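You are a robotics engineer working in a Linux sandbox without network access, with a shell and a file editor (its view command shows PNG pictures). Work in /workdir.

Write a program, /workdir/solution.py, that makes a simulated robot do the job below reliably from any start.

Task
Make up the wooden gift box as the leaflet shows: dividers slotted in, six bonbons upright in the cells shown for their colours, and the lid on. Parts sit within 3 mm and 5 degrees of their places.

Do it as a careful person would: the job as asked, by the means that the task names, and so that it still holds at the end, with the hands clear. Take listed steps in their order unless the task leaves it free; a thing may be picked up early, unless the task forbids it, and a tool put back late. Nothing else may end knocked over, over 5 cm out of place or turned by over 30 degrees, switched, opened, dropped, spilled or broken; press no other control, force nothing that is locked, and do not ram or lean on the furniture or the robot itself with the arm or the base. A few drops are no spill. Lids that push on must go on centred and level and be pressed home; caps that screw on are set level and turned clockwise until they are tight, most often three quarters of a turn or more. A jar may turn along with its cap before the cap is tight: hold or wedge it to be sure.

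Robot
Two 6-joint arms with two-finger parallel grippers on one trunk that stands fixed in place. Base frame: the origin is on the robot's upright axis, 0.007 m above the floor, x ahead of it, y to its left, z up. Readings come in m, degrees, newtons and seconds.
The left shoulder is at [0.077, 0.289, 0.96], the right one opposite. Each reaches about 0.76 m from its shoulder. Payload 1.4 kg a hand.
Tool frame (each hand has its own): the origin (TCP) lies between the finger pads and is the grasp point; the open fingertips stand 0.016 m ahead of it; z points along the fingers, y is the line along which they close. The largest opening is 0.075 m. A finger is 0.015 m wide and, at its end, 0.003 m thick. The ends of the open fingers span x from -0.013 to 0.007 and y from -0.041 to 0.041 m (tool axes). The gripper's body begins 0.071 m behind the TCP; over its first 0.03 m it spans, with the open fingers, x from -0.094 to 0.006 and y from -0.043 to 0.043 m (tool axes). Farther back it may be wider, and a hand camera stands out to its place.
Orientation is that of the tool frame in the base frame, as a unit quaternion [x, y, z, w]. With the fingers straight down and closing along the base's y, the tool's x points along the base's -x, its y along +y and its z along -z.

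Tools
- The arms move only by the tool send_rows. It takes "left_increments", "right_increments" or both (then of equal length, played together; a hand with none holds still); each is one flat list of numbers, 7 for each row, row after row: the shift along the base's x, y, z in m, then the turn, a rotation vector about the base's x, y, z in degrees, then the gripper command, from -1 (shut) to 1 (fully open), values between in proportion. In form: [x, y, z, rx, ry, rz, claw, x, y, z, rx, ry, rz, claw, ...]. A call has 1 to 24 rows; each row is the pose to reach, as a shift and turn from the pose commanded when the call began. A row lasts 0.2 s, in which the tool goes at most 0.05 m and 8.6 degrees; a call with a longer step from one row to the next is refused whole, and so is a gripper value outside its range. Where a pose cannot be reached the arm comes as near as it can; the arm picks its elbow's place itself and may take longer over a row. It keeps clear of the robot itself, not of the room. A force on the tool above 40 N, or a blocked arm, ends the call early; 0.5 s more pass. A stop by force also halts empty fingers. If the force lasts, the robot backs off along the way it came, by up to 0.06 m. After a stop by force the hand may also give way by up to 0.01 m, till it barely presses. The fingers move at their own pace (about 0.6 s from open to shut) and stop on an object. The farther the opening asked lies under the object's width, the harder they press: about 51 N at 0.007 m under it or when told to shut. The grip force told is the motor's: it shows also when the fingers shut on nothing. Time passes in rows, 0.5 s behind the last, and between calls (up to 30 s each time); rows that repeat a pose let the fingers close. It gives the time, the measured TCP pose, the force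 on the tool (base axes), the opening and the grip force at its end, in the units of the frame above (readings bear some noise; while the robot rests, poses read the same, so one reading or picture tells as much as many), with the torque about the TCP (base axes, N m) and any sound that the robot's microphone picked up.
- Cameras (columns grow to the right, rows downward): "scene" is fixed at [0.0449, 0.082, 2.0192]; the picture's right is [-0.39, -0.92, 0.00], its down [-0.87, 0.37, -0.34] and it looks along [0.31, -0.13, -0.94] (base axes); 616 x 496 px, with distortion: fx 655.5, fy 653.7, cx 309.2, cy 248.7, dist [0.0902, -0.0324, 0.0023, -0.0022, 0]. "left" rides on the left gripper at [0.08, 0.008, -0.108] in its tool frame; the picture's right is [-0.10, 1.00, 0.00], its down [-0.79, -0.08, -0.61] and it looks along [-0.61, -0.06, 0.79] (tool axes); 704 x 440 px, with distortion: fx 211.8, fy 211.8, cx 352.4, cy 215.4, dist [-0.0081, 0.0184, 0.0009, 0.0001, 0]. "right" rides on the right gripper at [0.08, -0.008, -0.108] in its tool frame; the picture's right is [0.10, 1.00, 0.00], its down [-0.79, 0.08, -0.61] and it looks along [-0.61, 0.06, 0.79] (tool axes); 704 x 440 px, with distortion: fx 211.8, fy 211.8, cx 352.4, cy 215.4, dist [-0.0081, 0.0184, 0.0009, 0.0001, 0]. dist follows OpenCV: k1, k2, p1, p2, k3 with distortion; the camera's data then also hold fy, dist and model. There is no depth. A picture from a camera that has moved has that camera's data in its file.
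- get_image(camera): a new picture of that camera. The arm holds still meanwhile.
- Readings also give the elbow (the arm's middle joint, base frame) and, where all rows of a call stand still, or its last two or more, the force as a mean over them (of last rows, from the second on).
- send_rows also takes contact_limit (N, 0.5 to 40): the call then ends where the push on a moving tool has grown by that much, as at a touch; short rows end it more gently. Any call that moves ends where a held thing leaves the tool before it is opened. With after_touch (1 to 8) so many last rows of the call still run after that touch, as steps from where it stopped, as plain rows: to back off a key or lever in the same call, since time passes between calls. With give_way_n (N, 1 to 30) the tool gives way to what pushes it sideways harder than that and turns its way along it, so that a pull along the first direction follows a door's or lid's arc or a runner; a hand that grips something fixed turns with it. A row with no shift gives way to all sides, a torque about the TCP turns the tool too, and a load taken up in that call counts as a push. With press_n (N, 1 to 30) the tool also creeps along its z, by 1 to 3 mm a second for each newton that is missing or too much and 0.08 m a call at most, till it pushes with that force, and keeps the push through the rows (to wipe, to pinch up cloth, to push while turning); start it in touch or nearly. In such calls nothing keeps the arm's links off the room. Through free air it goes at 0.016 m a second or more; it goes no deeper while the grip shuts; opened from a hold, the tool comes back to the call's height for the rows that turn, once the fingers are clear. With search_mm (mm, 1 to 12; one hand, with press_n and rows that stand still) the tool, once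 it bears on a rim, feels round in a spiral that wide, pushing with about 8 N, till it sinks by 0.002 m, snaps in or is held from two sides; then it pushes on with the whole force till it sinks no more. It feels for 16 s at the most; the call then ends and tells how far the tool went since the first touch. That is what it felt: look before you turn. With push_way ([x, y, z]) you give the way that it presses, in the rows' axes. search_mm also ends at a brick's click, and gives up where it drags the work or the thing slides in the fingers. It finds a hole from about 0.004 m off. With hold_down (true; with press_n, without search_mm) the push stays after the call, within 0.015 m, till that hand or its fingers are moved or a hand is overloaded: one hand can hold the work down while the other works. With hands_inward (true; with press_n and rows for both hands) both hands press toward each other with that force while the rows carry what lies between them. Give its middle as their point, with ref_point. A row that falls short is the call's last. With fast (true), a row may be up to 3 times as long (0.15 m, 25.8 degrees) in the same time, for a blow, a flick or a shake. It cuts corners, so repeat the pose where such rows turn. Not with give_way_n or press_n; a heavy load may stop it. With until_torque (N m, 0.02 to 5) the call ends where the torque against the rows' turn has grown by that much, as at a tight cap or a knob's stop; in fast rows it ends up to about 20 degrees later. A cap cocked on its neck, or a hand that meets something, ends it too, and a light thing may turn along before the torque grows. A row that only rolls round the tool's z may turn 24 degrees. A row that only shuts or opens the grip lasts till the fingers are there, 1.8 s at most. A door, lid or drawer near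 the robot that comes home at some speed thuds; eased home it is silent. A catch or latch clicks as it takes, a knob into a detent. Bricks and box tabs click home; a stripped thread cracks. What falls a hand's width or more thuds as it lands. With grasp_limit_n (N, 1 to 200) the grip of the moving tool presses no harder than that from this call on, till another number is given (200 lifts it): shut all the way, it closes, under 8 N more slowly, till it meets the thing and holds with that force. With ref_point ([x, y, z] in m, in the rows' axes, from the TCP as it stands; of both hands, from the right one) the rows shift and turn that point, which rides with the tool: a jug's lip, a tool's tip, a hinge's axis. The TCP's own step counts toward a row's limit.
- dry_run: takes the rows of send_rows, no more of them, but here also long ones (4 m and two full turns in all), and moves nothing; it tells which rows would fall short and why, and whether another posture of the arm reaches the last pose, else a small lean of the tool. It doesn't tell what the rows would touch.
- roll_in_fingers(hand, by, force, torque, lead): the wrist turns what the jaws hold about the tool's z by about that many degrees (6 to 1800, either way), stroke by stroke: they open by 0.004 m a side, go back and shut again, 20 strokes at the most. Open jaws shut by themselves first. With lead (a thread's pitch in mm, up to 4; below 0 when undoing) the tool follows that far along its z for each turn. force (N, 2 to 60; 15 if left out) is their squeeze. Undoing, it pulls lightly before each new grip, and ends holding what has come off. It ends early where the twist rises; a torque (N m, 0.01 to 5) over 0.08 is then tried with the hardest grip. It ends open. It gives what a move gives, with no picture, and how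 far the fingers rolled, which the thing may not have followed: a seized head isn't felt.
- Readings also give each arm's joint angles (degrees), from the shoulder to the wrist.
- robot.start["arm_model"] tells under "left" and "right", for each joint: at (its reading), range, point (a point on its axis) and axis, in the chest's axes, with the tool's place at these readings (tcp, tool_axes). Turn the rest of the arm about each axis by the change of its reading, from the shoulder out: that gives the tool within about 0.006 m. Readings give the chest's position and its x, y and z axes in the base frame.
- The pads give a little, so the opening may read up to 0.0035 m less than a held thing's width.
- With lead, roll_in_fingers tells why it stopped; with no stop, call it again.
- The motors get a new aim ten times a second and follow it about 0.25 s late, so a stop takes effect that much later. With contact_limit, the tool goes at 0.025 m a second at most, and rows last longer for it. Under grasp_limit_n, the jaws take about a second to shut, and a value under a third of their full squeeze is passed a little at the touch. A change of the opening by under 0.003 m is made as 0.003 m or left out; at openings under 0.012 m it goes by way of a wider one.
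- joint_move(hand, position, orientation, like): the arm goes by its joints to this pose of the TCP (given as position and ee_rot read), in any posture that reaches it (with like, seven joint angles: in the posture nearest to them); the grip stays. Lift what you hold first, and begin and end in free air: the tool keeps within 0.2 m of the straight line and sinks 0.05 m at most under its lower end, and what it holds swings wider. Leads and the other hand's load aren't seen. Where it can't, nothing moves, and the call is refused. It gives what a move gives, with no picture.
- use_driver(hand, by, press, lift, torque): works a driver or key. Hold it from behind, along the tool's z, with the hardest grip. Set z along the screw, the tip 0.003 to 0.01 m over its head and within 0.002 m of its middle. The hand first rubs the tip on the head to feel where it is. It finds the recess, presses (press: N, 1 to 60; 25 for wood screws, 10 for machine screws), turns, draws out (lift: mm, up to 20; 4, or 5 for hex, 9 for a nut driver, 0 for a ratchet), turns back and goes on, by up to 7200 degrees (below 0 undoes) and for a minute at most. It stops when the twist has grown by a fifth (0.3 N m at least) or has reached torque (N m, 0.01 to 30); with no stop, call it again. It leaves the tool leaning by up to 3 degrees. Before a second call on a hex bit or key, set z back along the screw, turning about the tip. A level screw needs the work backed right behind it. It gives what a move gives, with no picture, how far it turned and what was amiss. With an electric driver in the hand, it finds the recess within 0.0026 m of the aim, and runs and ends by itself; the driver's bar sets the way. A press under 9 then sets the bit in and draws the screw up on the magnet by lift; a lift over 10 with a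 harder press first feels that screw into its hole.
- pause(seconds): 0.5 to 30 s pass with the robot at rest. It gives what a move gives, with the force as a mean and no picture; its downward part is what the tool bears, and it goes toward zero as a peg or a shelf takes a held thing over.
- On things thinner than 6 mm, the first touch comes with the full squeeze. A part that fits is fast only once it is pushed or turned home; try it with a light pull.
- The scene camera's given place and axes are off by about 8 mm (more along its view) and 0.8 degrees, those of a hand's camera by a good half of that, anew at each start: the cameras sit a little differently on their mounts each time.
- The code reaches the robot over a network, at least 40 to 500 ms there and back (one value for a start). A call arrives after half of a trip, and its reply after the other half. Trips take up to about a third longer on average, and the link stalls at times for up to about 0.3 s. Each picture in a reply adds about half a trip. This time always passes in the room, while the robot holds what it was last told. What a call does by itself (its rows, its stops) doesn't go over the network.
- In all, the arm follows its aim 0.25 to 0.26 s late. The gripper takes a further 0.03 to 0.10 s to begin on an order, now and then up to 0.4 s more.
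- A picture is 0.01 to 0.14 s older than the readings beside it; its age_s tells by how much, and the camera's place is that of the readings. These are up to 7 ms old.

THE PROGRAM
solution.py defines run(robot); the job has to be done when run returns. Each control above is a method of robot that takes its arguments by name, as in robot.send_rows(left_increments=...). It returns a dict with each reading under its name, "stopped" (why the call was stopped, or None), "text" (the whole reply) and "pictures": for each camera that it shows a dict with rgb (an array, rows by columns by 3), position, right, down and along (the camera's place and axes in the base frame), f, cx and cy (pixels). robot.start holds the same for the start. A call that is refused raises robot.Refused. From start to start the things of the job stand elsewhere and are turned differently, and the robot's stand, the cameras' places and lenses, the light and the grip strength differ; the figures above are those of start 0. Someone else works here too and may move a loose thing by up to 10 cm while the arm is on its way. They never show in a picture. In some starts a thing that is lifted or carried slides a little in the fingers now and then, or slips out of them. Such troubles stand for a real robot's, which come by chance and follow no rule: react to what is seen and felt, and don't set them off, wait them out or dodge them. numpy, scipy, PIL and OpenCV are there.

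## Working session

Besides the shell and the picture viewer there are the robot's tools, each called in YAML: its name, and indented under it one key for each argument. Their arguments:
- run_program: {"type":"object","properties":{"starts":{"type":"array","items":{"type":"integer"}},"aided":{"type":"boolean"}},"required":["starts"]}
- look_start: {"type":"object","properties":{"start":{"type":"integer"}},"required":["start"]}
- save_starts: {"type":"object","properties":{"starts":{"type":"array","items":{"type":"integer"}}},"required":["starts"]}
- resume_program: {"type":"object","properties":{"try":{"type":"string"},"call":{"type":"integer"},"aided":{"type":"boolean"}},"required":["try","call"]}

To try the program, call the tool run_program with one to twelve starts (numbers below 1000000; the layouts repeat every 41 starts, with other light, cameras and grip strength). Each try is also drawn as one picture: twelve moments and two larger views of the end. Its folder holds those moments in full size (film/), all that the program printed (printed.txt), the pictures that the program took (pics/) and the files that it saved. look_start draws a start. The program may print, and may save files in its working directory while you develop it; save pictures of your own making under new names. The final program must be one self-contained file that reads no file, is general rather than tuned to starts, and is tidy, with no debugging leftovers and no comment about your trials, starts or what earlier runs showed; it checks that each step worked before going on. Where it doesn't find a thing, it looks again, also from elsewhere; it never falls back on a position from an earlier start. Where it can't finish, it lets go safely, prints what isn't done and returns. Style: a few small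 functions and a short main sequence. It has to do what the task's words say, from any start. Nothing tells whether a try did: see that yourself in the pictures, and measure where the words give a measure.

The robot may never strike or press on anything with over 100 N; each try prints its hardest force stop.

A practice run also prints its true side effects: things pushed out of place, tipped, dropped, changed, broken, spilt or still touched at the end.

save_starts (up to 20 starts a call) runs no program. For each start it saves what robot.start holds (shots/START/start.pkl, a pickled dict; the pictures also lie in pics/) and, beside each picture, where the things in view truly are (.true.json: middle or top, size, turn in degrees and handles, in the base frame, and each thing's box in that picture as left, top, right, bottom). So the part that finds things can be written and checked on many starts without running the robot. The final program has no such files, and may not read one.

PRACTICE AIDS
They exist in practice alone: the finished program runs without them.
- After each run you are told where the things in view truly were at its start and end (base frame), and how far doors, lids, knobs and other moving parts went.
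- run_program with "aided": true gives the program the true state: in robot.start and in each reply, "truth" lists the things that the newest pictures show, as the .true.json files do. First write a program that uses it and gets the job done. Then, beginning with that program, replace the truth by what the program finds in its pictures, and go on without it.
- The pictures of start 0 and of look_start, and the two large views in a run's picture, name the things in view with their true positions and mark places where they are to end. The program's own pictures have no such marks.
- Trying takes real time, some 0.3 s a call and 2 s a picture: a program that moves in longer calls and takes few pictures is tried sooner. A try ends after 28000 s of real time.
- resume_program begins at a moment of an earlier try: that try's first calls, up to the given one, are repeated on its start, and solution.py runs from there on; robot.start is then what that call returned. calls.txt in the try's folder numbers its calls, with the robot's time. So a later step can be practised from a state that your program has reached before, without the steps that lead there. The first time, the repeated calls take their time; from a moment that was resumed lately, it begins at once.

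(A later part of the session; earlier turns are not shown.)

run_program:
  starts: [5,20,7,25,0,11]
  aided: true

```text
start 5: the program ran to its end; ended at 999 s after 483 calls; force stops 0; side effects: gift lid is still touched; picture: runs/015_start5/film.png
truly, at the start (base frame, m): wooden gift box middle [0.311, 0.053, 0.766], turned -44.0 degrees; long divider middle [0.338, 0.277, 0.767], turned -18.0 degrees; short divider middle [0.326, 0.239, 0.767], turned -18.0 degrees; short divider middle [0.313, 0.201, 0.767], turned -18.0 degrees; brown bonbon middle [0.31, -0.164, 0.763], turned 97.0 degrees; purple bonbon middle [0.368, -0.157, 0.763], turned 97.0 degrees; green bonbon middle [0.375, -0.214, 0.763], turned 97.0 degrees; orange bonbon middle [0.425, -0.149, 0.763], turned 97.0 degrees; pink bonbon middle [0.432, -0.207, 0.763], turned 97.0 degrees; white bonbon middle [0.49, -0.199, 0.763], turned 97.0 degrees; gift box lid middle [0.493, 0.142, 0.76], turned 110.0 degrees; yellow bonbon middle [0.317, -0.221, 0.763], turned 97.0 degrees; slat rack middle [0.326, 0.239, 0.755], turned -108.0 degrees; bonbon dish middle [0.4, -0.182, 0.75], turned -83.0 degrees; blue bonbon middle [0.483, -0.142, 0.763], turned 97.0 degrees
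truly, at the end (base frame, m): wooden gift box middle [0.492, -0.028, 0.766], turned 179.0 degrees; gift box lid middle [0.491, -0.029, 0.803], turned 180.0 degrees; blue bonbon middle [0.483, -0.142, 0.763], turned 97.0 degrees; bonbon dish middle [0.4, -0.182, 0.75], turned -83.0 degrees; gift box leaflet middle [0.73, 0.018, 0.879], turned -93.0 degrees; yellow bonbon middle [0.317, -0.221, 0.763], turned 97.0 degrees; slat rack middle [0.325, 0.239, 0.755], turned -109.0 degrees
"a step went wrong too often")
<run_path>.Impossible: a step went wrong too often

END calls 483 pics 176 t 998.4 cpu 26

start 20: the program ran to its end; ended at 718 s after 424 calls; force stops 0; side effects: gift lid is still touched; picture: runs/015_start20/film.png
truly, at the start (base frame, m): wooden gift box middle [0.475, 0.004, 0.756], turned 104.0 degrees; long divider middle [0.372, 0.235, 0.757], turned -3.0 degrees; short divider middle [0.37, 0.195, 0.757], turned -3.0 degrees; short divider middle [0.368, 0.155, 0.757], turned -3.0 degrees; brown bonbon middle [0.289, -0.163, 0.753], turned 98.0 degrees; purple bonbon middle [0.347, -0.155, 0.753], turned 98.0 degrees; green bonbon middle [0.355, -0.212, 0.753], turned 98.0 degrees; orange bonbon middle [0.404, -0.147, 0.753], turned 98.0 degrees; pink bonbon middle [0.412, -0.204, 0.753], turned 98.0 degrees; white bonbon middle [0.47, -0.196, 0.753], turned 98.0 degrees; gift box lid middle [0.512, 0.187, 0.75], turned -100.0 degrees; yellow bonbon middle [0.297, -0.22, 0.753], turned 98.0 degrees; bonbon dish middle [0.379, -0.18, 0.74], turned -82.0 degrees; blue bonbon middle [0.461, -0.139, 0.753], turned 98.0 degrees; slat rack middle [0.37, 0.195, 0.745], turned -93.0 degrees
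truly, at the end (base frame, m): wooden gift box middle [0.455, 0.024, 0.756], turned 106.0 degrees; gift box lid middle [0.453, 0.025, 0.79], turned -74.0 degrees; blue bonbon middle [0.461, -0.139, 0.753], turned 98.0 degrees; slat rack middle [0.37, 0.195, 0.745], turned -94.0 degrees; bonbon dish middle [0.379, -0.18, 0.74], turned -82.0 degrees; yellow bonbon middle [0.297, -0.22, 0.753], turned 98.0 degrees; gift box leaflet middle [0.738, 0.072, 0.869], turned -87.0 degrees
"a step went wrong too often")
<run_path>.Impossible: a step went wrong too often

END calls 424 pics 157 t 717.6 cpu 25

start 7: the program ran to its end; ended at 470 s after 303 calls; force stops 0; side effects: gift box is still touched; gift long is still touched; picture: runs/015_start7/film.png
truly, at the start (base frame, m): wooden gift box middle [0.538, 0.07, 0.761], turned -147.0 degrees; long divider middle [0.348, 0.242, 0.762], turned 28.0 degrees; short divider middle [0.367, 0.206, 0.762], turned 28.0 degrees; short divider middle [0.386, 0.171, 0.762], turned 28.0 degrees; brown bonbon middle [0.328, -0.072, 0.758], turned 83.0 degrees; purple bonbon middle [0.386, -0.079, 0.758], turned 83.0 degrees; green bonbon middle [0.379, -0.136, 0.758], turned 83.0 degrees; orange bonbon middle [0.444, -0.086, 0.758], turned 83.0 degrees; pink bonbon middle [0.436, -0.144, 0.758], turned 83.0 degrees; white bonbon middle [0.494, -0.151, 0.758], turned 83.0 degrees; gift box lid middle [0.575, 0.323, 0.755], turned 81.0 degrees; yellow bonbon middle [0.321, -0.129, 0.758], turned 83.0 degrees; slat rack middle [0.367, 0.206, 0.75], turned -62.0 degrees; bonbon dish middle [0.411, -0.111, 0.745], turned -97.0 degrees; blue bonbon middle [0.501, -0.094, 0.758], turned 83.0 degrees
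truly, at the end (base frame, m): wooden gift box middle [0.303, 0.402, 0.936], turned 179.0 degrees; long divider middle [0.301, 0.401, 0.93], turned -1.0 degrees; short divider middle [0.28, 0.402, 0.937], turned -91.0 degrees; short divider middle [0.322, 0.401, 0.923], turned -100.0 degrees; brown bonbon middle [0.312, 0.423, 0.929], turned -12.0 degrees; purple bonbon middle [0.386, -0.079, 0.758], turned 83.0 degrees; green bonbon middle [0.35, 0.423, 0.916], turned 7.0 degrees; orange bonbon middle [0.444, -0.086, 0.758], turned 83.0 degrees; pink bonbon middle [0.436, -0.144, 0.758], turned 83.0 degrees; white bonbon middle [0.494, -0.151, 0.758], turned 83.0 degrees; gift box lid middle [0.575, 0.323, 0.755], turned 81.0 degrees; yellow bonbon middle [0.321, -0.129, 0.758], turned 83.0 degrees; bonbon dish middle [0.411, -0.111, 0.745], turned -97.0 degrees; slat rack middle [0.367, 0.206, 0.75], turned -62.0 degrees; blue bonbon middle [0.501, -0.094, 0.758], turned 83.0 degrees
ame} is nowhere to be seen")
<run_path>.Impossible: the box is nowhere to be seen

END calls 303 pics 121 t 469.6 cpu 20

start 25: the program ran to its end; ended at 998 s after 620 calls; force stops 0; side effects: gift lid is still touched; picture: runs/015_start25/film.png
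truly, at the start (base frame, m): wooden gift box middle [0.558, 0.009, 0.763], turned -7.0 degrees; long divider middle [0.34, 0.176, 0.764], turned -19.0 degrees; short divider middle [0.327, 0.138, 0.764], turned -19.0 degrees; short divider middle [0.314, 0.1, 0.764], turned -19.0 degrees; brown bonbon middle [0.418, -0.139, 0.759], turned 84.0 degrees; purple bonbon middle [0.476, -0.145, 0.759], turned 84.0 degrees; green bonbon middle [0.47, -0.202, 0.759], turned 84.0 degrees; orange bonbon middle [0.534, -0.15, 0.759], turned 84.0 degrees; pink bonbon middle [0.528, -0.208, 0.759], turned 84.0 degrees; white bonbon middle [0.586, -0.214, 0.759], turned 84.0 degrees; gift box lid middle [0.567, 0.193, 0.757], turned -91.0 degrees; slat rack middle [0.327, 0.138, 0.752], turned -109.0 degrees; yellow bonbon middle [0.412, -0.197, 0.759], turned 84.0 degrees; bonbon dish middle [0.502, -0.176, 0.747], turned -96.0 degrees
truly, at the end (base frame, m): wooden gift box middle [0.434, 0.053, 0.763], turned -56.0 degrees; gift box lid middle [0.433, 0.053, 0.795], turned -56.0 degrees; slat rack middle [0.327, 0.137, 0.752], turned -110.0 degrees; bonbon dish middle [0.502, -0.176, 0.747], turned -96.0 degrees; yellow bonbon middle [0.412, -0.197, 0.759], turned 84.0 degrees; blue bonbon middle [0.591, -0.156, 0.759], turned 84.0 degrees; gift box leaflet middle [0.781, 0.024, 0.876], turned -98.0 degrees
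"a step went wrong too often")
<run_path>.Impossible: a step went wrong too often

END calls 620 pics 232 t 998.4 cpu 28

start 0: the program ran to its end; ended at 409 s after 252 calls; force stops 0; side effects: bonbon mango is still touched; picture: runs/015_start0/film.png
truly, at the start (base frame, m): wooden gift box middle [0.464, -0.067, 0.753], turned 153.0 degrees; long divider middle [0.394, 0.139, 0.754], turned -24.0 degrees; short divider middle [0.378, 0.102, 0.754], turned -24.0 degrees; short divider middle [0.361, 0.066, 0.754], turned -24.0 degrees; brown bonbon middle [0.396, -0.198, 0.75], turned 80.0 degrees; purple bonbon middle [0.454, -0.208, 0.75], turned 80.0 degrees; green bonbon middle [0.444, -0.265, 0.75], turned 80.0 degrees; orange bonbon middle [0.511, -0.218, 0.75], turned 80.0 degrees; pink bonbon middle [0.501, -0.275, 0.75], turned 80.0 degrees; white bonbon middle [0.558, -0.285, 0.75], turned 80.0 degrees; gift box lid middle [0.656, 0.077, 0.747], turned -96.0 degrees; yellow bonbon middle [0.387, -0.256, 0.75], turned 80.0 degrees; slat rack middle [0.378, 0.102, 0.742], turned -114.0 degrees; bonbon dish middle [0.477, -0.242, 0.737], turned -100.0 degrees; blue bonbon middle [0.568, -0.228, 0.75], turned 80.0 degrees
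truly, at the end (base frame, m): wooden gift box middle [0.391, -0.065, 0.753], turned 152.0 degrees; long divider middle [0.392, -0.066, 0.747], turned -28.0 degrees; short divider middle [0.411, -0.076, 0.747], turned -117.0 degrees; short divider middle [0.372, -0.055, 0.747], turned 52.0 degrees; brown bonbon middle [0.381, -0.087, 0.751], turned 143.0 degrees; purple bonbon middle [0.454, -0.208, 0.75], turned 80.0 degrees; green bonbon middle [0.341, -0.066, 0.751], turned 143.0 degrees; orange bonbon middle [0.305, -0.417, 0.929], turned 84.0 degrees; pink bonbon middle [0.42, -0.105, 0.751], turned 136.0 degrees; white bonbon middle [0.558, -0.285, 0.75], turned 80.0 degrees; gift box lid middle [0.656, 0.077, 0.747], turned -96.0 degrees; yellow bonbon middle [0.387, -0.256, 0.75], turned 80.0 degrees; slat rack middle [0.378, 0.103, 0.742], turned -114.0 degrees; bonbon dish middle [0.477, -0.242, 0.737], turned -100.0 degrees; blue bonbon middle [0.568, -0.228, 0.75], turned 80.0 degrees
its place")
<run_path>.Impossible: no hand can take the orange bonbon to its place

END calls 252 pics 94 t 409.1 cpu 14

start 11: the program ran to its end; ended at 113 s after 56 calls; force stops 0; side effects: none; picture: runs/015_start11/film.png
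truly, at the start (base frame, m): wooden gift box middle [0.669, -0.022, 0.752], turned 8.0 degrees; long divider middle [0.547, 0.15, 0.753], turned -28.0 degrees; short divider middle [0.528, 0.115, 0.753], turned -28.0 degrees; short divider middle [0.51, 0.079, 0.753], turned -28.0 degrees; brown bonbon middle [0.403, -0.236, 0.749], turned 96.0 degrees; purple bonbon middle [0.461, -0.23, 0.749], turned 96.0 degrees; green bonbon middle [0.467, -0.288, 0.749], turned 96.0 degrees; orange bonbon middle [0.519, -0.224, 0.749], turned 96.0 degrees; pink bonbon middle [0.525, -0.281, 0.749], turned 96.0 degrees; white bonbon middle [0.583, -0.275, 0.749], turned 96.0 degrees; gift box lid middle [0.493, -0.068, 0.746], turned -102.0 degrees; yellow bonbon middle [0.41, -0.294, 0.749], turned 96.0 degrees; bonbon dish middle [0.493, -0.256, 0.736], turned -84.0 degrees; blue bonbon middle [0.576, -0.217, 0.749], turned 96.0 degrees; slat rack middle [0.528, 0.115, 0.741], turned -118.0 degrees
truly, at the end (base frame, m): wooden gift box middle [0.653, -0.132, 0.752], turned -13.0 degrees; long divider middle [0.547, 0.15, 0.753], turned -28.0 degrees; short divider middle [0.528, 0.115, 0.753], turned -28.0 degrees; short divider middle [0.51, 0.079, 0.753], turned -28.0 degrees; brown bonbon middle [0.403, -0.236, 0.749], turned 96.0 degrees; purple bonbon middle [0.461, -0.23, 0.749], turned 96.0 degrees; green bonbon middle [0.467, -0.288, 0.749], turned 96.0 degrees; orange bonbon middle [0.519, -0.224, 0.749], turned 96.0 degrees; pink bonbon middle [0.525, -0.281, 0.749], turned 96.0 degrees; white bonbon middle [0.583, -0.275, 0.749], turned 96.0 degrees; gift box lid middle [0.493, -0.068, 0.746], turned -102.0 degrees; blue bonbon middle [0.576, -0.217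, 0.749], turned 96.0 degrees; bonbon dish middle [0.493, -0.256, 0.736], turned -84.0 degrees; yellow bonbon middle [0.41, -0.294, 0.749], turned 96.0 degrees; gift box leaflet middle [0.902, -0.044, 0.865], turned -105.0 degrees; slat rack middle [0.528, 0.115, 0.741], turned -118.0 degrees
o its place")
<run_path>.Impossible: no hand can take the long divider to its place

END calls 56 pics 21 t 112.2 cpu 11
```

```bash
cd /workdir && dev/o 015_start20 | cut -c1-150
```

```text
 SURVEY #22 table 730.1 [array([0.6, 0.9, 0.0 , -0.1, -1.2, 1.0]), array([-0.1, 0.6, 0.1, 0.5, -1.7, 1.8])] missing []
 PLACE [474.5 0.5 731.5 0.0 0.0 103.3] -> None
 PICK #22 long divider left at [371.3 232.6 742.8] tilt 20 yaw -3 to yaw -77
 #26 long divider [-0.1 -2.1 23.0 -0.1 -0.3 0.3] q 0.95 F [0 0 1] z 13.4
 #29 long divider [-0.1 0.1 -0.2 0.1 0.1 0.2] q 0.81 F [-1 1 1] z 13.3
 #34 [-0.1 0.9 49.9 0.2 0.7 0.4] T[0.2 1.0 50.0] 0 q 0.99 0.75 slid [-1.1 0.0 0.5] F0 w2.0
 #36 [2.3 -4.1 44.0 -0.5 -5.5 -0.1] T[1.2 -3.4 44.0] 6 q 0.99 0.72 slid [-1.1 0.0 0.5] F0 w2.0
 #38 [-0.3 -0.2 47.4 -0.1 -6.1 0.3] T[-1.0 0.2 48.0] 7 q 0.98 0.81 slid [-1.1 0.0 0.5] F-1 w2.0
 #40 [2.7 2.8 52.1 0.3 -6.4 0.3] T[1.9 3.6 52.0] 7 q 0.98 0.78 slid [-1.1 0.0 0.5] F0 w2.0
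 #42 [-0.7 -0.5 44.9 -0.0 -6.1 0.3] T[-1.0 0.2 45.0] 7 q 0.98 0.76 slid [-1.1 0.0 0.5] F-1 w2.0
 #44 [2.0 2.0 49.7 0.3 -6.4 0.3] T[1.7 2.7 50.0] 7 q 0.98 0.76 slid [-1.1 0.0 0.5] F0 w2.0
 #46 [0.5 0.6 47.9 0.0 -6.1 0.3] T[0.2 1.0 48.0] 7 q 0.98 0.81 slid [-1.1 0.0 0.5] F0 w2.0
 #49 [1.7 -0.6 30.9 -0.1 -6.0 -0.4] T[1.9 -0.5 31.0] 6 q 0.99 0.73 slid [-1.1 0.0 0.5] F0 w2.0
 #51 [0.0 -0.9 30.4 -0.3 -5.8 -0.7] T[-0.3 -1.0 31.0] 6 q 0.99 0.76 slid [-1.1 0.0 0.5] F-1 w2.0
 #53 [-0.8 -0.5 25.8 -0.0 -0.2 -0.2] T[0.0 0.0 26.] 1 q 0.97 0.77 slid [-1.1 0.0 0.5] F0 w2.0
 #55 [-0.4 -0.3 0.5 -0.2 -0.0 -0.2] T[-0.3 -1.0 1.0] 1 q 0.98 0.82 slid [-1.1 0.0 0.5] F2 w2.0
 #59 box [1.4 3.0 85.5 -1.0 -0.3 179.8] q 0.98 F [1 0 0] z 2.5
 SEAT #59 long divider 1.2 [0.0 -0.4 0.0] T[-0.3 -1.0 -0.0] 0 0.94
 PICK #59 short divider left at [367.4 195.1 743.5] tilt 20 yaw -4 to yaw 15
 #62 short divider [-1.2 -0.8 25.6 -0.3 0.2 -0.6] q 0.85 F [0 0 1] z 13.2
 #65 short divider [-1.0 0.3 1.6 0.3 0.7 -0.1] q 0.76 F [-1 0 1] z 13.2
 #67 short divider [-0.9 0.3 -0.5 0.2 0.4 -0.2] q 0.74 F [1 0 0] z 13.5
 #71 [2.2 -2.4 51.3 -0.3 -0.2 -0.4] T[1.8 -2.1 52.0] 0 q 0.96 0.88 slid [0.7 1.1 -0.1] F1 w2.0
 #73 [4.6 2.2 42.2 0.4 -7.1 -0.2] T[2.8 1.8 42.0] 7 q 0.92 0.85 slid [0.7 1.1 -0.1] F0 w2.0
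 #75 [5.0 -0.4 45.2 0.2 -7.7 -0.2] T[3.3 -0.4 45.0] 8 q 0.93 0.93 slid [0.7 1.1 -0.1] F0 w2.0
 #77 [0.0 -3.0 30.7 -0.1 -0.7 1.5] T[-0.8 -3.3 31.0] 1 q 0.92 0.81 slid [0.7 1.1 -0.1] F0 w2.0
 #79 [-0.0 0.5 22.7 0.5 -0.0 0.4] T[-1.1 -0.1 23.0] 0 q 0.91 0.70 slid [0.7 1.1 -0.1] F1 w2.0
 #81 [1.1 -1.6 12.2 -0.2 -0.0 0.2] T[1.2 -1.8 13.0] 0 q 0.92 0.81 slid [0.7 1.1 -0.1] F0 w2.0
 #83 [1.0 -0.0 0.5 -0.1 -0.2 0.2] T[0.7 0.4 1.0] 0 q 0.89 0.62 slid [0.7 1.1 -0.1] F1 w2.0
 #87 box [-21.1 -0.4 93.3 -0.5 0.2 -89.9] q 0.99 F [0 0 1] z 1.7
 SEAT #87 short divider 1.7 [-0.0 -0.5 1.1] T[0.7 0.4 0.0] 0 0.99
 PICK #87 short divider left at [365.9 155.1 743.6] tilt 20 yaw -3 to yaw 14
 #90 short divider [-1.3 0.2 24.6 0.2 -0.1 0.6] q 0.88 F [0 -1 1] z 13.7
 #93 short divider [-0.6 -0.5 0.7 0.0 0.5 0.0] q 0.83 F [-1 0 0] z 13.5
 #97 [2.2 -0.5 51.8 -0.4 -0.8 -0.1] T[2.4 -0.1 51.0] 0 q 0.97 0.83 slid [0.3 0.8 -1.2] F1 w2.0
 #99 [3.2 1.4 42.5 0.2 -6.9 -0.2] T[2.9 1.8 42.0] 6 q 0.95 0.80 slid [0.3 0.8 -1.2] F0 w2.0
 #101 [5.1 0.8 45.2 0.2 -7.6 -0.0] T[4.8 1.3 45.0] 7 q 0.95 0.77 slid [0.3 0.8 -1.2] F0 w2.0
 #103 [-0.2 -5.3 30.9 -0.3 -1.0 -1.3] T[-0.7 -5.5 30.0] 1 q 0.95 0.76 slid [0.3 0.8 -1.2] F0 w2.0
 #105 [0.5 -0.8 23.7 0.0 0.0 -0.1] T[0.6 -0.6 23.0] 1 q 0.93 0.78 slid [0.3 0.8 -1.2] F0 w2.0
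 #107 [0.6 -0.2 10.7 -0.1 0.0 0.5] T[0.2 -0.6 10.0] 1 q 0.92 0.69 slid [0.3 0.8 -1.2] F1 w2.0
 #109 [0.3 0.4 0.9 0.2 -0.0 0.3] T[0.5 0.4 1.0] 1 q 0.92 0.67 slid [0.3 0.8 -1.2] F1 w2.0
 #113 box [22.0 1.2 89.2 -0.8 -0.5 -90.1] q 0.99 F [-1 1 -1] z 1.9
 SEAT #113 short divider 1.9 [0.0 -0.2 0.3] T[0.5 0.4 0.0] 0 0.99
 PICK #113 green bonbon right at [352.8 -216.6 736.3] tilt 20 yaw -1 to yaw 14
 #117 green bonbon [1.8 -1.4 24.3 0.1 -0.1 -0.2] q 1.00 F [0 0 2] z 5.9
 #120 green bonbon [0.7 0.2 0.6 -0.0 0.1 -0.1] q 0.95 F [0 -1 1] z 6.0
 #124 [0.5 -1.2 47.8 -0.1 -0.1 0.1] T[0.4 -0.8 47.5] 0 q 0.96 0.89 slid [-0.9 0.3 -0.2] F-1 w27.2
 #126 [-1.5 1.5 22.9 3.3 0.1 0.2] T[-1.3 0.7 22.5] 3 q 0.98 0.00 slid [-0.9 0.3 -0.2] F0 w27.2
 #128 [-0.4 0.2 5.4 3.6 -0.2 0.0] T[-0.6 -0.5 5.5] 3 q 0.92 0.00 slid [-0.9 0.3 -0.2] F1 w27.2
 #134 box [45.5 23.7 91.3 0.1 -0.1 -89.9] q 0.99 F [-1 -2 -1] z 2.7
 SEAT #134 green bonbon 0.9 [-0.6 -0.7 0.0] T[-0.6 -0.5 0.5] 0 0.94
 PICK #134 brown bonbon right at [285.2 -168.0 734.9] tilt 20 yaw 43 to yaw 13
 #137 brown bonbon [-3.2 -3.6 26.3 0.2 0.1 -0.5] q 0.85 F [0 -1 1] z 3.8
 #140 brown bonbon [2.6 -0.1 -2.7 0.2 0.3 -0.5] q 0.90 F [-2 0 2] z 7.1
 #142 brown bonbon [-0.9 0.3 0.2 0.0 0.1 -0.3] q 0.80 F [0 0 0] z 5.8
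 #146 [0.4 1.6 49.2 -0.1 0.0 0.2] T[1.1 1.2 50.5] 0 q 0.96 0.87 slid [1.9 -0.4 -0.3] F0 w26.9
 #148 [-1.7 1.8 23.3 -0.1 0.4 0.1] T[-0.8 1.7 24.5] 0 q 0.97 0.00 slid [1.9 -0.4 -0.3] F1 w26.9
 #150 [-1.5 0.4 21.5 -0.2 0.4 -0.1] T[-1.1 0.7 23.5] 1 q 0.97 0.00 slid [1.9 -0.4 -0.3] F0 w26.9
 #152 [0.4 0.3 5.0 -0.0 0.2 -0.1] T[0.9 0.2 6.5] 0 q 0.97 0.00 slid [1.9 -0.4 -0.3] F2 w26.9
 #158 box [15.3 14.6 85.6 -0.1 -0.2 -135.1] q 0.99 F [0 -1 -1] z 3.1
 SEAT #158 brown bonbon 0.9 [0.9 -0.1 -0.0] T[-0.3 -0.5 0.5] 0 0.92
 PICK #158 pink bonbon right at [409.6 -208.7 735.0] tilt 20 yaw -2 to yaw 13
 #161 pink bonbon [0.6 1.6 24.9 -0.0 -0.3 -0.8] q 0.98 F [1 0 2] z 5.1
 #164 pink bonbon [0.3 -1.3 0.2 -0.2 -0.1 -0.6] q 1.00 F [0 -1 1] z 4.9
 #168 [0.8 -0.8 52.5 0.0 -0.6 -0.3] T[-1.3 -1.2 52.5] 2 q 0.98 0.94 slid [-0.6 1.5 0.1] F0 w27.5
 #170 [0.9 -0.2 23.4 -3.8 0.2 -0.1] T[-0.8 0.7 23.5] 4 q 0.95 0.94 slid [-0.6 1.5 0.1] F0 w27.5
 #172 [-0.3 -1.3 7.3 -3.9 -0.1 -0.2] T[-2.0 0.0 7.5] 4 q 0.96 0.00 slid [-0.6 1.5 0.1] F0 w27.5
 #174 [0.0 -1.1 4.7 -3.9 0.0 -0.2] T[-1.0 -0.2 4.5] 4 q 0.97 0.00 slid [-0.6 1.5 0.1] F1 w27.5
 #180 box [-42.4 24.4 90.0 -0.1 0.2 -90.0] q 0.99 F [3 2 0] z 2.8
 SEAT #180 pink bonbon 0.7 [-0.7 0.3 -0.0] T[-1.0 -0.2 0.5] 0 0.92
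 PICK #180 orange bonbon right at [401.8 -149.1 737.5] tilt 20 yaw -0 to yaw 13
 #183 orange bonbon [-1.4 1.7 27.0 -0.1 0.2 -0.4] q 1.00 F [-1 0 0] z 5.6
 #186 orange bonbon [0.5 -0.3 0.9 -0.2 0.3 -0.4] q 1.00 F [0 0 1] z 5.6
 #190 [1.8 -2.6 50.3 0.3 -0.3 -0.6] T[0.3 -2.7 50.5] 0 q 0.98 0.89 slid [-0.6 -0.2 -0.0] F0 w27.2
 #192 [-1.3 1.6 19.4 3.7 0.1 -0.0] T[-1.9 1.0 19.5] 3 q 0.93 1.00 slid [-0.6 -0.2 -0.0] F-1 w27.2
 #194 [1.6 -0.4 6.3 3.7 -0.1 -0.4] T[0.8 -0.7 6.5] 3 q 0.95 0.95 slid [-0.6 -0.2 -0.0] F1 w27.2
 #196 [-0.2 -1.4 2.6 3.6 0.2 -0.4] T[-1.6 -2.2 2.5] 3 q 0.95 0.00 slid [-0.6 -0.2 -0.0] F0 w27.2
 #198 [-0.3 -1.4 2.3 3.5 0.2 -0.4] T[-1.6 -2.2 2.5] 3 q 0.93 0.00 slid [-0.6 -0.2 -0.0] F0 w27.2
 #200 [1.1 -0.2 5.8 3.7 -0.0 -0.3] T[-0.2 -0.5 6.5] 3 q 0.94 0.95 slid [-0.6 -0.2 -0.0] F-1 w27.2
 #202 [0.3 0.4 5.2 3.6 0.1 -0.3] T[-1.1 -0.2 5.5] 3 q 0.97 0.80 slid [-0.6 -0.2 -0.0] F0 w27.2
 #208 box [46.2 -21.1 94.8 0.1 -0.8 -90.0] q 0.99 F [-3 -3 -1] z 2.4
 SEAT #208 orange bonbon 0.7 [-0.6 -0.4 -0.0] T[-1.1 -0.2 0.5] 0 0.98
 PICK #208 white bonbon right at [467.7 -199.6 736.0] tilt 20 yaw -0 to yaw 14
 #211 white bonbon [-1.1 1.8 27.3 -0.2 -0.0 -0.5] q 0.98 F [0 2 0] z 4.7
 #214 white bonbon [0.3 0.4 1.0 -0.4 0.1 -0.3] q 0.95 F [-1 0 1] z 4.4
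 #218 [2.1 0.3 51.6 -0.2 -0.2 0.2] T[2.3 0.0 50.5] 0 q 0.97 0.94 slid [-1.1 1.3 0.1] F0 w26.9
 #220 [-0.2 0.7 24.0 -0.4 0.1 0.2] T[-0.6 0.7 23.5] 0 q 0.94 0.94 slid [-1.1 1.3 0.1] F0 w26.9
 #222 [-1.7 1.7 3.1 -0.1 0.2 0.2] T[-1.4 2.0 2.5] 0 q 0.93 0.00 slid [-1.1 1.3 0.1] F-1 w26.9
 #224 [-0.9 0.0 3.2 -0.1 0.2 0.0] T[-0.9 -0.2 2.5] 0 q 0.93 0.00 slid [-1.1 1.3 0.1] F-1 w26.9
 #226 [-0.7 -0.1 5.1 -0.2 0.3 0.0] T[-0.9 -0.2 4.5] 0 q 0.92 0.00 slid [-1.1 1.3 0.1] F0 w26.9
 #232 box [0.3 -21.9 90.6 0.1 0.2 -89.9] q 0.99 F [1 0 -1] z 2.8
 SEAT #232 white bonbon 0.9 [0.8 0.3 -0.0] T[0.3 0.5 0.5] 0 1.00
 PICK #232 purple bonbon right at [344.9 -157.9 737.3] tilt 20 yaw -0 to yaw 14
 #235 purple bonbon [1.3 -0.9 27.3 0.0 -0.1 -0.9] q 1.00 F [-1 0 1] z 6.0
 #238 purple bonbon [0.1 -1.4 0.9 -0.3 0.2 -0.7] q 0.95 F [-1 0 0] z 5.5
 #240 purple bonbon [-0.1 -1.4 0.3 -0.3 0.2 -0.0] q 0.95 F [-1 -1 0] z 5.8
 #242 purple bonbon [0.5 0.1 0.9 -0.3 0.1 0.6] q 0.92 F [-2 0 0] z 5.7
 #246 [0.8 0.7 52.1 -0.0 -0.3 -0.3] T[-1.3 1.0 52.5] 2 q 0.98 0.67 slid [-0.8 0.6 0.0] F0 w26.5
 #248 [0.4 -0.3 24.3 -3.4 0.1 -0.2] T[-1.3 1.0 25.5] 4 q 0.97 0.76 slid [-0.8 0.6 0.0] F0 w26.5
 #250 [0.2 -1.0 6.6 -3.9 0.1 -0.3] T[-1.6 0.0 7.5] 4 q 0.93 0.65 slid [-0.8 0.6 0.0] F0 w26.5
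 #256 box [-43.6 -21.8 87.0 -0.3 0.5 -90.3] q 0.99 F [0 1 -1] z 2.6
 SEAT #256 purple bonbon 1.8 [-1.2 1.4 -0.0] T[-2.1 2.2 0.5] 0 0.79
 PICK #256 lid left at [511.5 185.3 729.2] tilt 20 yaw -100 to yaw -77
 #261 lid [-2.7 0.1 26.6 -0.1 0.4 0.5] q 0.97 F [-1 0 0] z -1.0
 #264 lid [0.4 1.2 1.3 -0.1 0.2 0.2] q 0.86 F [0 0 1] z -0.9
 #268 [0.8 1.7 24.2 0.2 0.3 -1.0] T[0.5 1.9 24.5] 1 q 0.94 0.84 slid [-0.4 -0.9 -0.2] F0 w13.3
 #270 [2.0 1.9 17.1 4.6 -3.1 -0.3] T[1.2 0.7 17.5] 5 q 0.93 0.84 slid [-0.4 -0.9 -0.2] F-1 w13.3
 #272 [2.3 1.8 20.0 5.2 -3.2 -0.1] T[1.2 0.7 20.5] 6 q 0.93 0.82 slid [-0.4 -0.9 -0.2] F0 w12.9
 #274 [4.6 3.8 13.4 5.2 -3.2 0.0] T[3.6 2.2 13.5] 6 q 0.92 0.84 slid [-0.4 -0.9 -0.2] F0 w12.9
 #276 [3.3 2.8 11.5 5.0 -3.2 0.0] T[2.4 1.5 11.5] 6 q 0.86 0.85 slid [-0.4 -0.9 -0.2] F-1 w12.9
Trying again: the box is not where it was
 BACK #278
 #288 [-2.2 -0.6 18.1 -0.1 0.4 0.5] T[-2.2 -0.5 18.5] 1 q 0.95 0.82 slid [-0.3 -2.6 -0.4] F0 w12.9
 #290 [2.8 -0.2 17.2 4.7 -3.0 -0.1] T[1.9 -0.5 17.5] 5 q 0.87 0.83 slid [-0.3 -2.6 -0.4] F-1 w12.9
 #292 [5.4 2.1 21.5 4.8 -3.3 -0.2] T[4.4 1.0 21.5] 6 q 0.93 0.82 slid [-0.3 -2.6 -0.4] F-1 w12.9
 #294 [5.1 2.0 14.5 5.2 -3.6 -0.1] T[3.4 1.2 14.5] 6 q 0.97 0.81 slid [-0.3 -2.6 -0.4] F0 w12.9
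 #296 [4.8 4.6 12.4 5.0 -3.5 0.1] T[3.9 3.2 12.5] 6 q 0.94 0.81 slid [-0.3 -2.6 -0.4] F-1 w12.9
 #298 [2.9 4.2 10.4 4.9 -3.4 0.2] T[1.9 3.6 10.5] 6 q 0.85 0.82 slid [-0.3 -2.6 -0.4] F-1 w12.9
Trying again: the box is not where it was
 BACK #300
 #310 [-3.5 1.6 18.6 0.2 0.2 0.8] T[-3.6 1.9 18.5] 1 q 0.96 0.80 slid [-0.3 -2.6 -0.4] F0 w12.9
 #312 [1.5 1.0 18.2 4.7 -3.3 -0.0] T[0.0 0.0 18.5] 6 q 0.95 0.82 slid [-0.3 -2.6 -0.4] F-1 w12.9
 #314 [3.8 3.0 21.1 4.9 -3.5 -0.1] T[2.7 2.4 21.5] 6 q 0.89 0.81 slid [-0.3 -2.6 -0.4] F-2 w12.9
 #316 [3.7 3.0 14.5 4.7 -3.4 -0.1] T[2.7 2.4 14.5] 6 q 0.83 0.82 slid [-0.3 -2.6 -0.4] F0 w12.9
 #318 [3.2 2.5 10.8 4.6 -3.3 -0.1] T[1.5 1.7 10.5] 6 q 0.84 0.83 slid [-0.3 -2.6 -0.4] F0 w12.9
Trying again: the box is not where it was
 BACK #320
 #330 [-4.0 2.6 21.2 0.1 0.3 0.8] T[-3.6 1.9 21.5] 1 q 0.97 0.81 slid [-0.3 -2.6 -0.4] F-1 w12.9
 #332 [2.3 1.1 17.5 4.4 -3.0 -0.1] T[1.9 -0.5 17.5] 5 q 0.92 0.83 slid [-0.3 -2.6 -0.4] F-1 w12.9
 #334 [4.5 3.0 20.2 4.9 -3.3 -0.1] T[3.4 1.2 20.5] 6 q 0.88 0.83 slid [-0.3 -2.6 -0.4] F-1 w12.9
 #336 [5.3 2.9 15.0 5.1 -3.5 -0.1] T[4.4 1.0 15.5] 6 q 0.93 0.82 slid [-0.3 -2.6 -0.4] F0 w12.9
 #338 [4.7 2.5 11.6 5.0 -3.5 -0.1] T[4.4 1.0 11.5] 6 q 0.96 0.81 slid [-0.3 -2.6 -0.4] F0 w12.9
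Trying again: the box is not where it was
 BACK #340
 #350 [-3.4 0.0 19.6 -0.1 0.6 1.2] T[-3.9 1.0 19.5] 1 q 0.96 0.81 slid [-0.3 -2.6 -0.4] F0 w12.9
 #352 [1.4 2.0 18.4 4.3 -3.2 0.2] T[0.5 1.9 18.5] 5 q 0.95 0.82 slid [-0.3 -2.6 -0.4] F-1 w12.9
 #354 [5.0 3.7 21.3 4.9 -3.3 0.0] T[3.9 3.1 21.5] 6 q 0.92 0.83 slid [-0.3 -2.6 -0.4] F0 w12.9
 #356 [5.0 2.5 12.6 5.1 -3.4 -0.1] T[3.7 2.1 12.5] 6 q 0.94 0.83 slid [-0.3 -2.6 -0.4] F1 w12.9
 #358 [4.9 2.5 11.9 5.1 -3.3 -0.0] T[3.7 2.1 12.5] 6 q 0.95 0.81 slid [-0.3 -2.6 -0.4] F1 w12.9
Trying again: the box is not where it was
 BACK #360
 #370 [-2.8 -0.7 19.8 -0.1 0.5 0.8] T[-2.2 -0.4 19.5] 1 q 0.97 0.80 slid [-0.3 -2.6 -0.4] F-1 w12.9
 #372 [1.2 0.0 17.5 4.5 -3.0 0.2] T[0.7 -1.2 17.5] 5 q 0.97 0.82 slid [-0.3 -2.6 -0.4] F0 w12.9
 #374 [5.9 3.5 22.9 4.9 -3.6 0.0] T[4.9 2.8 23.5] 6 q 0.95 0.82 slid [-0.3 -2.6 -0.4] F-1 w12.9
 #376 [4.6 2.5 13.3 5.1 -3.5 0.1] T[3.4 1.2 13.5] 6 q 0.90 0.82 slid [-0.3 -2.6 -0.4] F1 w12.9
 #378 [4.5 2.5 12.9 5.1 -3.6 0.1] T[3.4 1.2 12.5] 6 q 0.93 0.81 slid [-0.3 -2.6 -0.4] F0 w12.9
 #380 [3.6 4.0 10.6 4.8 -3.5 0.3] T[3.0 3.3 10.5] 6 q 0.85 0.81 slid [-0.3 -2.6 -0.4] F0 w12.9
Trying again: the box is not where it was
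 BACK #382
 #392 [-3.6 -0.3 19.6 0.2 0.3 0.9] T[-3.2 -0.2 19.5] 1 q 0.91 0.81 slid [-0.3 -2.6 -0.4] F-1 w12.9
 #394 [1.1 2.1 17.5 4.3 -3.2 0.3] T[0.3 1.0 17.5] 5 q 0.92 0.81 slid [-0.3 -2.6 -0.4] F-1 w12.9
 #396 [4.4 4.5 21.3 5.1 -3.3 0.2] T[3.9 3.1 21.5] 6 q 0.96 0.82 slid [-0.3 -2.6 -0.4] F-1 w12.9
 #398 [4.6 3.2 13.2 5.1 -3.4 0.0] T[3.7 2.1 13.5] 6 q 0.97 0.83 slid [-0.3 -2.6 -0.4] F0 w12.9
 #400 [4.3 2.9 12.2 5.0 -3.3 0.1] T[3.4 1.2 12.5] 6 q 0.98 0.81 slid [-0.3 -2.6 -0.4] F0 w12.9
 #402 [3.5 2.9 11.1 5.0 -3.2 0.1] T[2.4 1.4 11.5] 6 q 0.93 0.82 slid [-0.3 -2.6 -0.4] F-1 w12.9
Trying again: the box is not where it was
 BACK #404
 #414 [-2.9 0.4 20.0 0.1 0.5 1.2] T[-3.2 -0.1 20.5] 1 q 0.94 0.81 slid [-0.3 -2.6 -0.4] F0 w12.9
 #416 [2.7 0.2 18.6 4.6 -3.1 0.2] T[1.6 -1.5 18.5] 5 q 0.84 0.81 slid [-0.3 -2.6 -0.4] F0 w12.9
 #418 [6.0 2.9 22.4 4.9 -3.6 0.1] T[4.7 1.8 22.5] 6 q 0.95 0.81 slid [-0.3 -2.6 -0.4] F-1 w12.9
 #420 [4.7 3.6 12.0 5.1 -3.4 0.1] T[3.7 2.1 12.5] 6 q 0.98 0.83 slid [-0.3 -2.6 -0.4] F0 w12.9
Trying again: the box is not where it was
 BACK #422
<run_path>.Impossible: a step went wrong too often
END calls 424 pics 157 t 717.6 cpu 25
```

```bash
cd /workdir && for r in 5 7 25 0 11; do echo == $r; dev/o 015_start$r | grep -v '^ #[0-9]* [^T]' | cut -c1-130; done
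```

```text
== 5
 SURVEY #22 table 739.2 [array([1.1, 0.6, 0.5, -0.4, 1.6, -0.4]), array([1.2, 0.8, -0.2, -3.0 , -0.5, -3.4])] missing []
 PLACE [314.9 56.7 741.2 0.0 0.0 136.5] -> None
 PICK #22 long divider left at [337.2 284.7 751.3] tilt 20 yaw -17 to yaw -44
 SEAT #52 long divider 2.2 [0.1 -0.0 -0.3] T[1.4 -0.0 0.0] 0 0.98
 PICK #52 long divider left at [310.8 64.7 746.5] tilt 20 yaw -43 to yaw -43
Trying again: the long divider is caught
 BACK #77
 #84 TEXT ["left joints allow a turn about the tool's z of: [110.0, -140.0]", "stopped in row 9 (left hand): the force on the tool
 SQUARED #87 [0.9 -0.1 1.1 0.1 0.1 -0.4]
 SEAT #110 long divider 1.3 [0.0 -0.4 0.2] T[-0.0 -0.0 0.] 0 0.99
 PICK #110 short divider left at [324.2 246.6 751.1] tilt 20 yaw -17 to yaw 46
 SEAT #134 short divider 1.9 [-0.0 -0.9 0.4] T[-0.3 0.3 0.0] 0 0.97
 PICK #134 short divider left at [312.1 208.4 753.0] tilt 20 yaw -18 to yaw 45
 SEAT #158 short divider 2.3 [-0.0 -1.2 0.5] T[0.0 -1.0 0.] 0 1.00
 PICK #158 short divider right at [273.7 85.8 747.4] tilt 20 yaw 46 to yaw 46
 SEAT #186 short divider 1.2 [0.0 0.2 0.6] T[1.1 -0.3 0.0] 0 0.99
 PICK #186 green bonbon right at [385.2 -208.7 744.0] tilt 20 yaw 2 to yaw 137
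 SEAT #207 green bonbon 0.5 [-0.5 -0.2 -0.0] T[-0.9 0.1 0.5] 0 1.00
 PICK #207 brown bonbon right at [321.6 -165.3 735.4] tilt 20 yaw 1 to yaw 138
 SEAT #231 brown bonbon 1.7 [1.6 -0.4 0.0] T[1.1 -0.5 0.5] 0 0.90
 PICK #231 pink bonbon right at [445.3 -201.5 740.2] tilt 20 yaw 4 to yaw 48
 SEAT #252 pink bonbon 1.1 [-0.8 0.7 -0.0] T[-0.2 0.2 0.5] 0 0.97
 PICK #252 orange bonbon right at [434.8 -141.3 743.1] tilt 20 yaw 1 to yaw 137
 SEAT #275 orange bonbon 1.6 [-1.4 0.8 -0.0] T[-2.4 0.5 0.5] 0 1.00
 PICK #275 white bonbon right at [502.5 -190.4 740.9] tilt 20 yaw 4 to yaw 47
 SEAT #300 white bonbon 0.3 [-0.2 0.0 -0.0] T[0.2 -0.4 0.5] 0 1.00
 PICK #300 purple bonbon right at [377.0 -151.6 743.3] tilt 20 yaw 2 to yaw 48
 SEAT #328 purple bonbon 0.7 [-0.7 0.2 -0.0] T[-0.6 0.2 0.5] 0 0.88
 PICK #328 lid left at [495.3 153.0 738.8] tilt 20 yaw -69 to yaw -43
Trying again: the box is not where it was
 BACK #351
Trying again: the box is not where it was
 BACK #367
Trying again: the box is not where it was
 BACK #383
Trying again: the box is not where it was
 BACK #397
Trying again: the box is not where it was
 BACK #411
Trying again: the box is not where it was
 BACK #429
Trying again: the box is not where it was
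 BACK #443
 PLACE [263.9 67.8 742.5 1.4 0.0 139.1] -> [500.0 -20.0 739.2 0.0 0.0 0.0]
 PICK #448 box right at [263.9 67.8 742.5] tilt 20 yaw 139 to yaw 139
Trying again: the box is not where it was
 BACK #481
<run_path>.Impossible: a step went wrong too often
END calls 483 pics 176 t 998.4 cpu 26
== 7
 SURVEY #22 table 734.9 [array([1.2, 0.3, 0.6, -0.3, -2.9, -0.2]), array([0.3, 0.4, -0.1, 0.1, -0.5, -0.9])] missing []
 PLACE [536.4 68.3 736.4 0.0 0.0 32.9] -> None
 PICK #22 long divider left at [346.3 241.0 746.5] tilt 20 yaw 29 to yaw 33
Trying again: the long divider is caught
 BACK #44
 #53 TEXT ["left joints allow a turn about the tool's z of: [170.0, -70.0]", "stopped in row 7 (left hand): the force on the tool 
 SQUARED #56 [1.2 0.0 -0.5 0.3 0.2 -0.0]
Trying again: the long divider is caught
 BACK #75
 #84 TEXT ["left joints allow a turn about the tool's z of: [170.0, -70.0]", "stopped in row 7 (left hand): the force on the tool 
 SQUARED #87 [1.3 0.1 -0.8 0.1 0.0 0.1]
 SEAT #108 long divider 4.2 [-0.1 -0.5 -4.2] T[0.0 0.0 0.] 0 0.92
 PICK #108 long divider left at [509.5 47.9 738.1] tilt 20 yaw 35 to yaw 35
 SEAT #143 long divider 0.4 [-0.0 0.2 -0.2] T[0.0 0.0 0.] 0 0.92
 PICK #143 short divider left at [363.8 207.8 746.9] tilt 20 yaw 28 to yaw -56
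 SEAT #170 short divider 1.4 [0.0 -0.8 1.2] T[-0.8 -1.1 0.0] 0 0.98
 PICK #170 short divider left at [382.8 171.8 748.2] tilt 20 yaw 28 to yaw -56
 SEAT #196 short divider 1.6 [0.0 -0.3 1.5] T[1.5 -0.3 0.0] 0 1.00
 PICK #196 green bonbon left at [377.5 -134.5 743.2] tilt 20 yaw -14 to yaw -55
 SEAT #226 green bonbon 0.9 [0.9 -0.0 0.0] T[0.2 -0.5 0.5] 0 1.00
 PICK #226 brown bonbon left at [328.5 -71.6 734.4] tilt 20 yaw 1 to yaw -56
 SEAT #258 brown bonbon 3.0 [-0.5 -3.0 -0.0] T[-1.7 -1.8 0.5] 0 0.66
 PICK #258 brown bonbon left at [476.1 63.1 741.8] tilt 20 yaw 34 to yaw -56
Trying again: the hand does not come into line with the brown bonbon
 BACK #277
 PICK #278 brown bonbon left at [474.1 68.8 740.2] tilt 20 yaw 34 to yaw -56
Trying again: the brown bonbon is not where it was
 BACK #281
<run_path>.Impossible: the box is nowhere to be seen
END calls 303 pics 121 t 469.6 cpu 20
== 25
 SURVEY #22 table 743.9 [array([-0.8, -0.5, 0.4, 1.4, 2.5, 5.5]), array([-0.6, 0.3, -0.4, 2.1, -1.1, 2.4])] missing []
 PLACE [552.9 5.6 742.7 0.0 0.0 -6.8] -> [460.0 20.0 743.9 0.0 0.0 -60.0]
 PICK #22 box left at [552.9 5.6 742.7] tilt 25 yaw -7 to yaw -7
 PICK #42 long divider left at [334.7 177.1 756.9] tilt 20 yaw -20 to yaw -60
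Trying again: the long divider is caught
 BACK #72
 #79 TEXT ["left joints allow a turn about the tool's z of: [140.0, -110.0]", "stopped in row 6 (left hand): the force on the tool
 SQUARED #82 [-1.2 -0.2 0.2 -0.0 0.2 -0.0]
Trying again: the long divider is caught
 BACK #97
 #104 TEXT ["left joints allow a turn about the tool's z of: [140.0, -110.0]", "stopped in row 7 (left hand): the force on the too
 SQUARED #107 [-1.2 -0.2 0.2 -0.0 -0.0 -0.0]
Trying again: the box is not where it was
 BACK #119
 #131 TEXT ["left joints allow a turn about the tool's z of: [140.0, -110.0]", "stopped in row 8 (left hand): the force on the too
 SQUARED #134 [-1.3 -0.2 0.3 -0.1 0.2 -0.0]
 SEAT #153 long divider 1.2 [-0.0 -0.6 -0.6] T[-0.0 0.0 0.] 0 0.97
 PICK #153 short divider left at [321.3 140.9 756.0] tilt 20 yaw -20 to yaw 32
 SEAT #177 short divider 1.1 [0.1 0.4 0.7] T[0.7 0.3 0.0] 0 0.99
 PICK #177 short divider right at [308.7 103.9 756.8] tilt 20 yaw -20 to yaw 34
 SEAT #207 short divider 1.2 [-0.0 -0.0 0.8] T[-0.3 -0.3 0.0] 0 1.00
 PICK #207 green bonbon right at [462.3 -204.4 748.1] tilt 20 yaw -5 to yaw 33
 SEAT #231 green bonbon 0.0 [-0.0 -0.0 0.] T[-0.0 0.0 -0.5] 0 0.90
 PICK #231 brown bonbon right at [416.0 -141.0 735.4] tilt 20 yaw -3 to yaw 33
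 SEAT #253 brown bonbon 2.6 [-1.9 1.7 -0.0] T[-2.5 1.3 -0.5] 0 0.86
 PICK #253 brown bonbon left at [457.4 53.5 750.1] tilt 20 yaw 33 to yaw -57
 SEAT #278 brown bonbon 2.7 [-2.7 -0.3 -0.0] T[-1.1 -0.3 -0.5] 0 0.86
 PICK #278 brown bonbon left at [456.3 59.7 752.0] tilt 20 yaw -58 to yaw -58
 SEAT #304 brown bonbon 1.2 [0.6 -1.1 0.0] T[3.0 -0.7 -0.5] 0 0.83
 PICK #304 pink bonbon right at [519.5 -212.8 747.5] tilt 20 yaw -3 to yaw 31
 SEAT #333 pink bonbon 2.0 [1.0 -1.7 -0.0] T[0.1 -0.7 -0.5] 0 0.93
 PICK #333 orange bonbon right at [525.0 -153.8 749.3] tilt 20 yaw -6 to yaw 32
Trying again: the orange bonbon is not where it was
 BACK #336
 PICK #337 orange bonbon right at [498.4 -214.4 747.5] tilt 20 yaw -6 to yaw 32
 SEAT #363 orange bonbon 1.6 [1.3 0.9 -0.0] T[0.4 1.6 -0.5] 0 0.92
 PICK #363 white bonbon right at [577.7 -219.0 746.0] tilt 20 yaw -3 to yaw 31
Trying again: the hand does not come into line with the white bonbon
 BACK #381
 PICK #382 white bonbon right at [580.0 -220.2 747.3] tilt 20 yaw -3 to yaw 31
 SEAT #414 white bonbon 1.4 [1.3 0.4 0.0] T[0.5 0.7 -0.5] 0 1.00
 PICK #414 purple bonbon right at [470.0 -146.9 745.2] tilt 20 yaw -6 to yaw 32
Trying again: the hand does not come into line with the purple bonbon
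 BACK #420
 PICK #421 purple bonbon right at [476.2 -149.9 742.3] tilt 20 yaw -6 to yaw 32
Trying again: the hand does not come into line with the purple bonbon
 BACK #427
 PICK #428 purple bonbon right at [476.5 -148.1 742.0] tilt 20 yaw -6 to yaw 32
 SEAT #452 purple bonbon 1.8 [-1.2 -1.3 -0.0] T[-1.3 -1.3 -0.5] 0 0.89
 PICK #452 lid left at [561.5 195.1 743.3] tilt 20 yaw -92 to yaw -59
Trying again: the box is not where it was
 BACK #479
Trying again: the box is not where it was
 BACK #498
Trying again: the box is not where it was
 BACK #517
Trying again: the box is not where it was
 BACK #538
Trying again: the box is not where it was
 BACK #559
Trying again: the box is not where it was
 BACK #580
Trying again: the box is not where it was
 BACK #599
Trying again: the box is not where it was
 BACK #618
<run_path>.Impossible: a step went wrong too often
END calls 620 pics 232 t 998.4 cpu 28
== 0
 SURVEY #22 table 737.0 [array([-0.5, -1.1, -0.1, -1.6, 0.2, 5.1]), array([-2.3, -0.2, -1.0 , 1.6, 1.6, 6.1])] missing []
 PLACE [466.7 -71.4 738.6 0.0 0.0 151.6] -> [410.0 -70.0 737.0 0.0 0.0 -30.]
 PICK #22 box left at [466.7 -71.4 738.6] tilt 20 yaw -28 to yaw 152
 PICK #40 long divider left at [401.9 136.4 750.2] tilt 20 yaw -26 to yaw -30
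 SEAT #70 long divider 1.4 [0.0 -0.3 -0.4] T[0.0 0.0 -0.] 0 0.97
 PICK #70 short divider left at [387.6 101.5 748.6] tilt 25 yaw -25 to yaw -120
 SEAT #99 short divider 1.8 [-0.0 -1.0 0.2] T[0.8 -0.3 0.0] 0 0.99
 PICK #99 short divider right at [371.0 64.1 749.2] tilt 20 yaw -25 to yaw 61
 SEAT #129 short divider 1.8 [-0.1 0.4 0.5] T[0.2 0.2 0.0] 0 1.00
 PICK #129 green bonbon right at [444.4 -267.8 744.2] tilt 20 yaw -5 to yaw 62
 SEAT #154 green bonbon 0.2 [0.2 0.0 0.0] T[-0.4 0.1 0.5] 0 0.89
 PICK #154 brown bonbon right at [398.0 -200.2 741.8] tilt 20 yaw -5 to yaw 63
 SEAT #179 brown bonbon 0.9 [-0.9 0.1 -0.0] T[-2.1 0.2 0.5] 0 0.72
 PICK #179 pink bonbon right at [500.1 -280.1 743.6] tilt 20 yaw 7 to yaw 62
 SEAT #203 pink bonbon 1.0 [-0.1 1.0 0.0] T[-1.7 0.4 0.5] 0 0.89
 PICK #203 orange bonbon right at [510.4 -221.3 743.2] tilt 20 yaw -6 to yaw 62
 SEAT #230 orange bonbon inf [-0.0 0.0 0.] T[-0.3 -0.9 81.5] 4 0.37
 PLACE [399.4 -64.1 739.2 0.2 -0.6 151.4] -> None
<run_path>.Impossible: no hand can take the orange bonbon to its place
END calls 252 pics 94 t 409.1 cpu 14
== 11
 SURVEY #22 table 722.9 [array([-0.9, 1.2, -0.6, -1.8, -0.5, -4.4]), array([-0.9, 0.9, 0.3, 0.4, -1.5, -4.8])] missing []
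 PLACE [670.3 -40.3 722.9 0.0 0.0 6.8] -> [650.0 -130.0 722.9 0.0 0.0 180.0]
 PICK #22 box right at [670.3 -40.3 722.9] tilt 40 yaw 7 to yaw -173
 PLACE [659.2 -129.5 726.5 -0.1 -0.1 -0.2] -> [650.0 -150.0 722.9 0.0 0.0 165.0]
 PICK #38 box right at [659.2 -129.5 726.5] tilt 35 yaw -0 to yaw 180
<run_path>.Impossible: no hand can take the long divider to its place
END calls 56 pics 21 t 112.2 cpu 11
```

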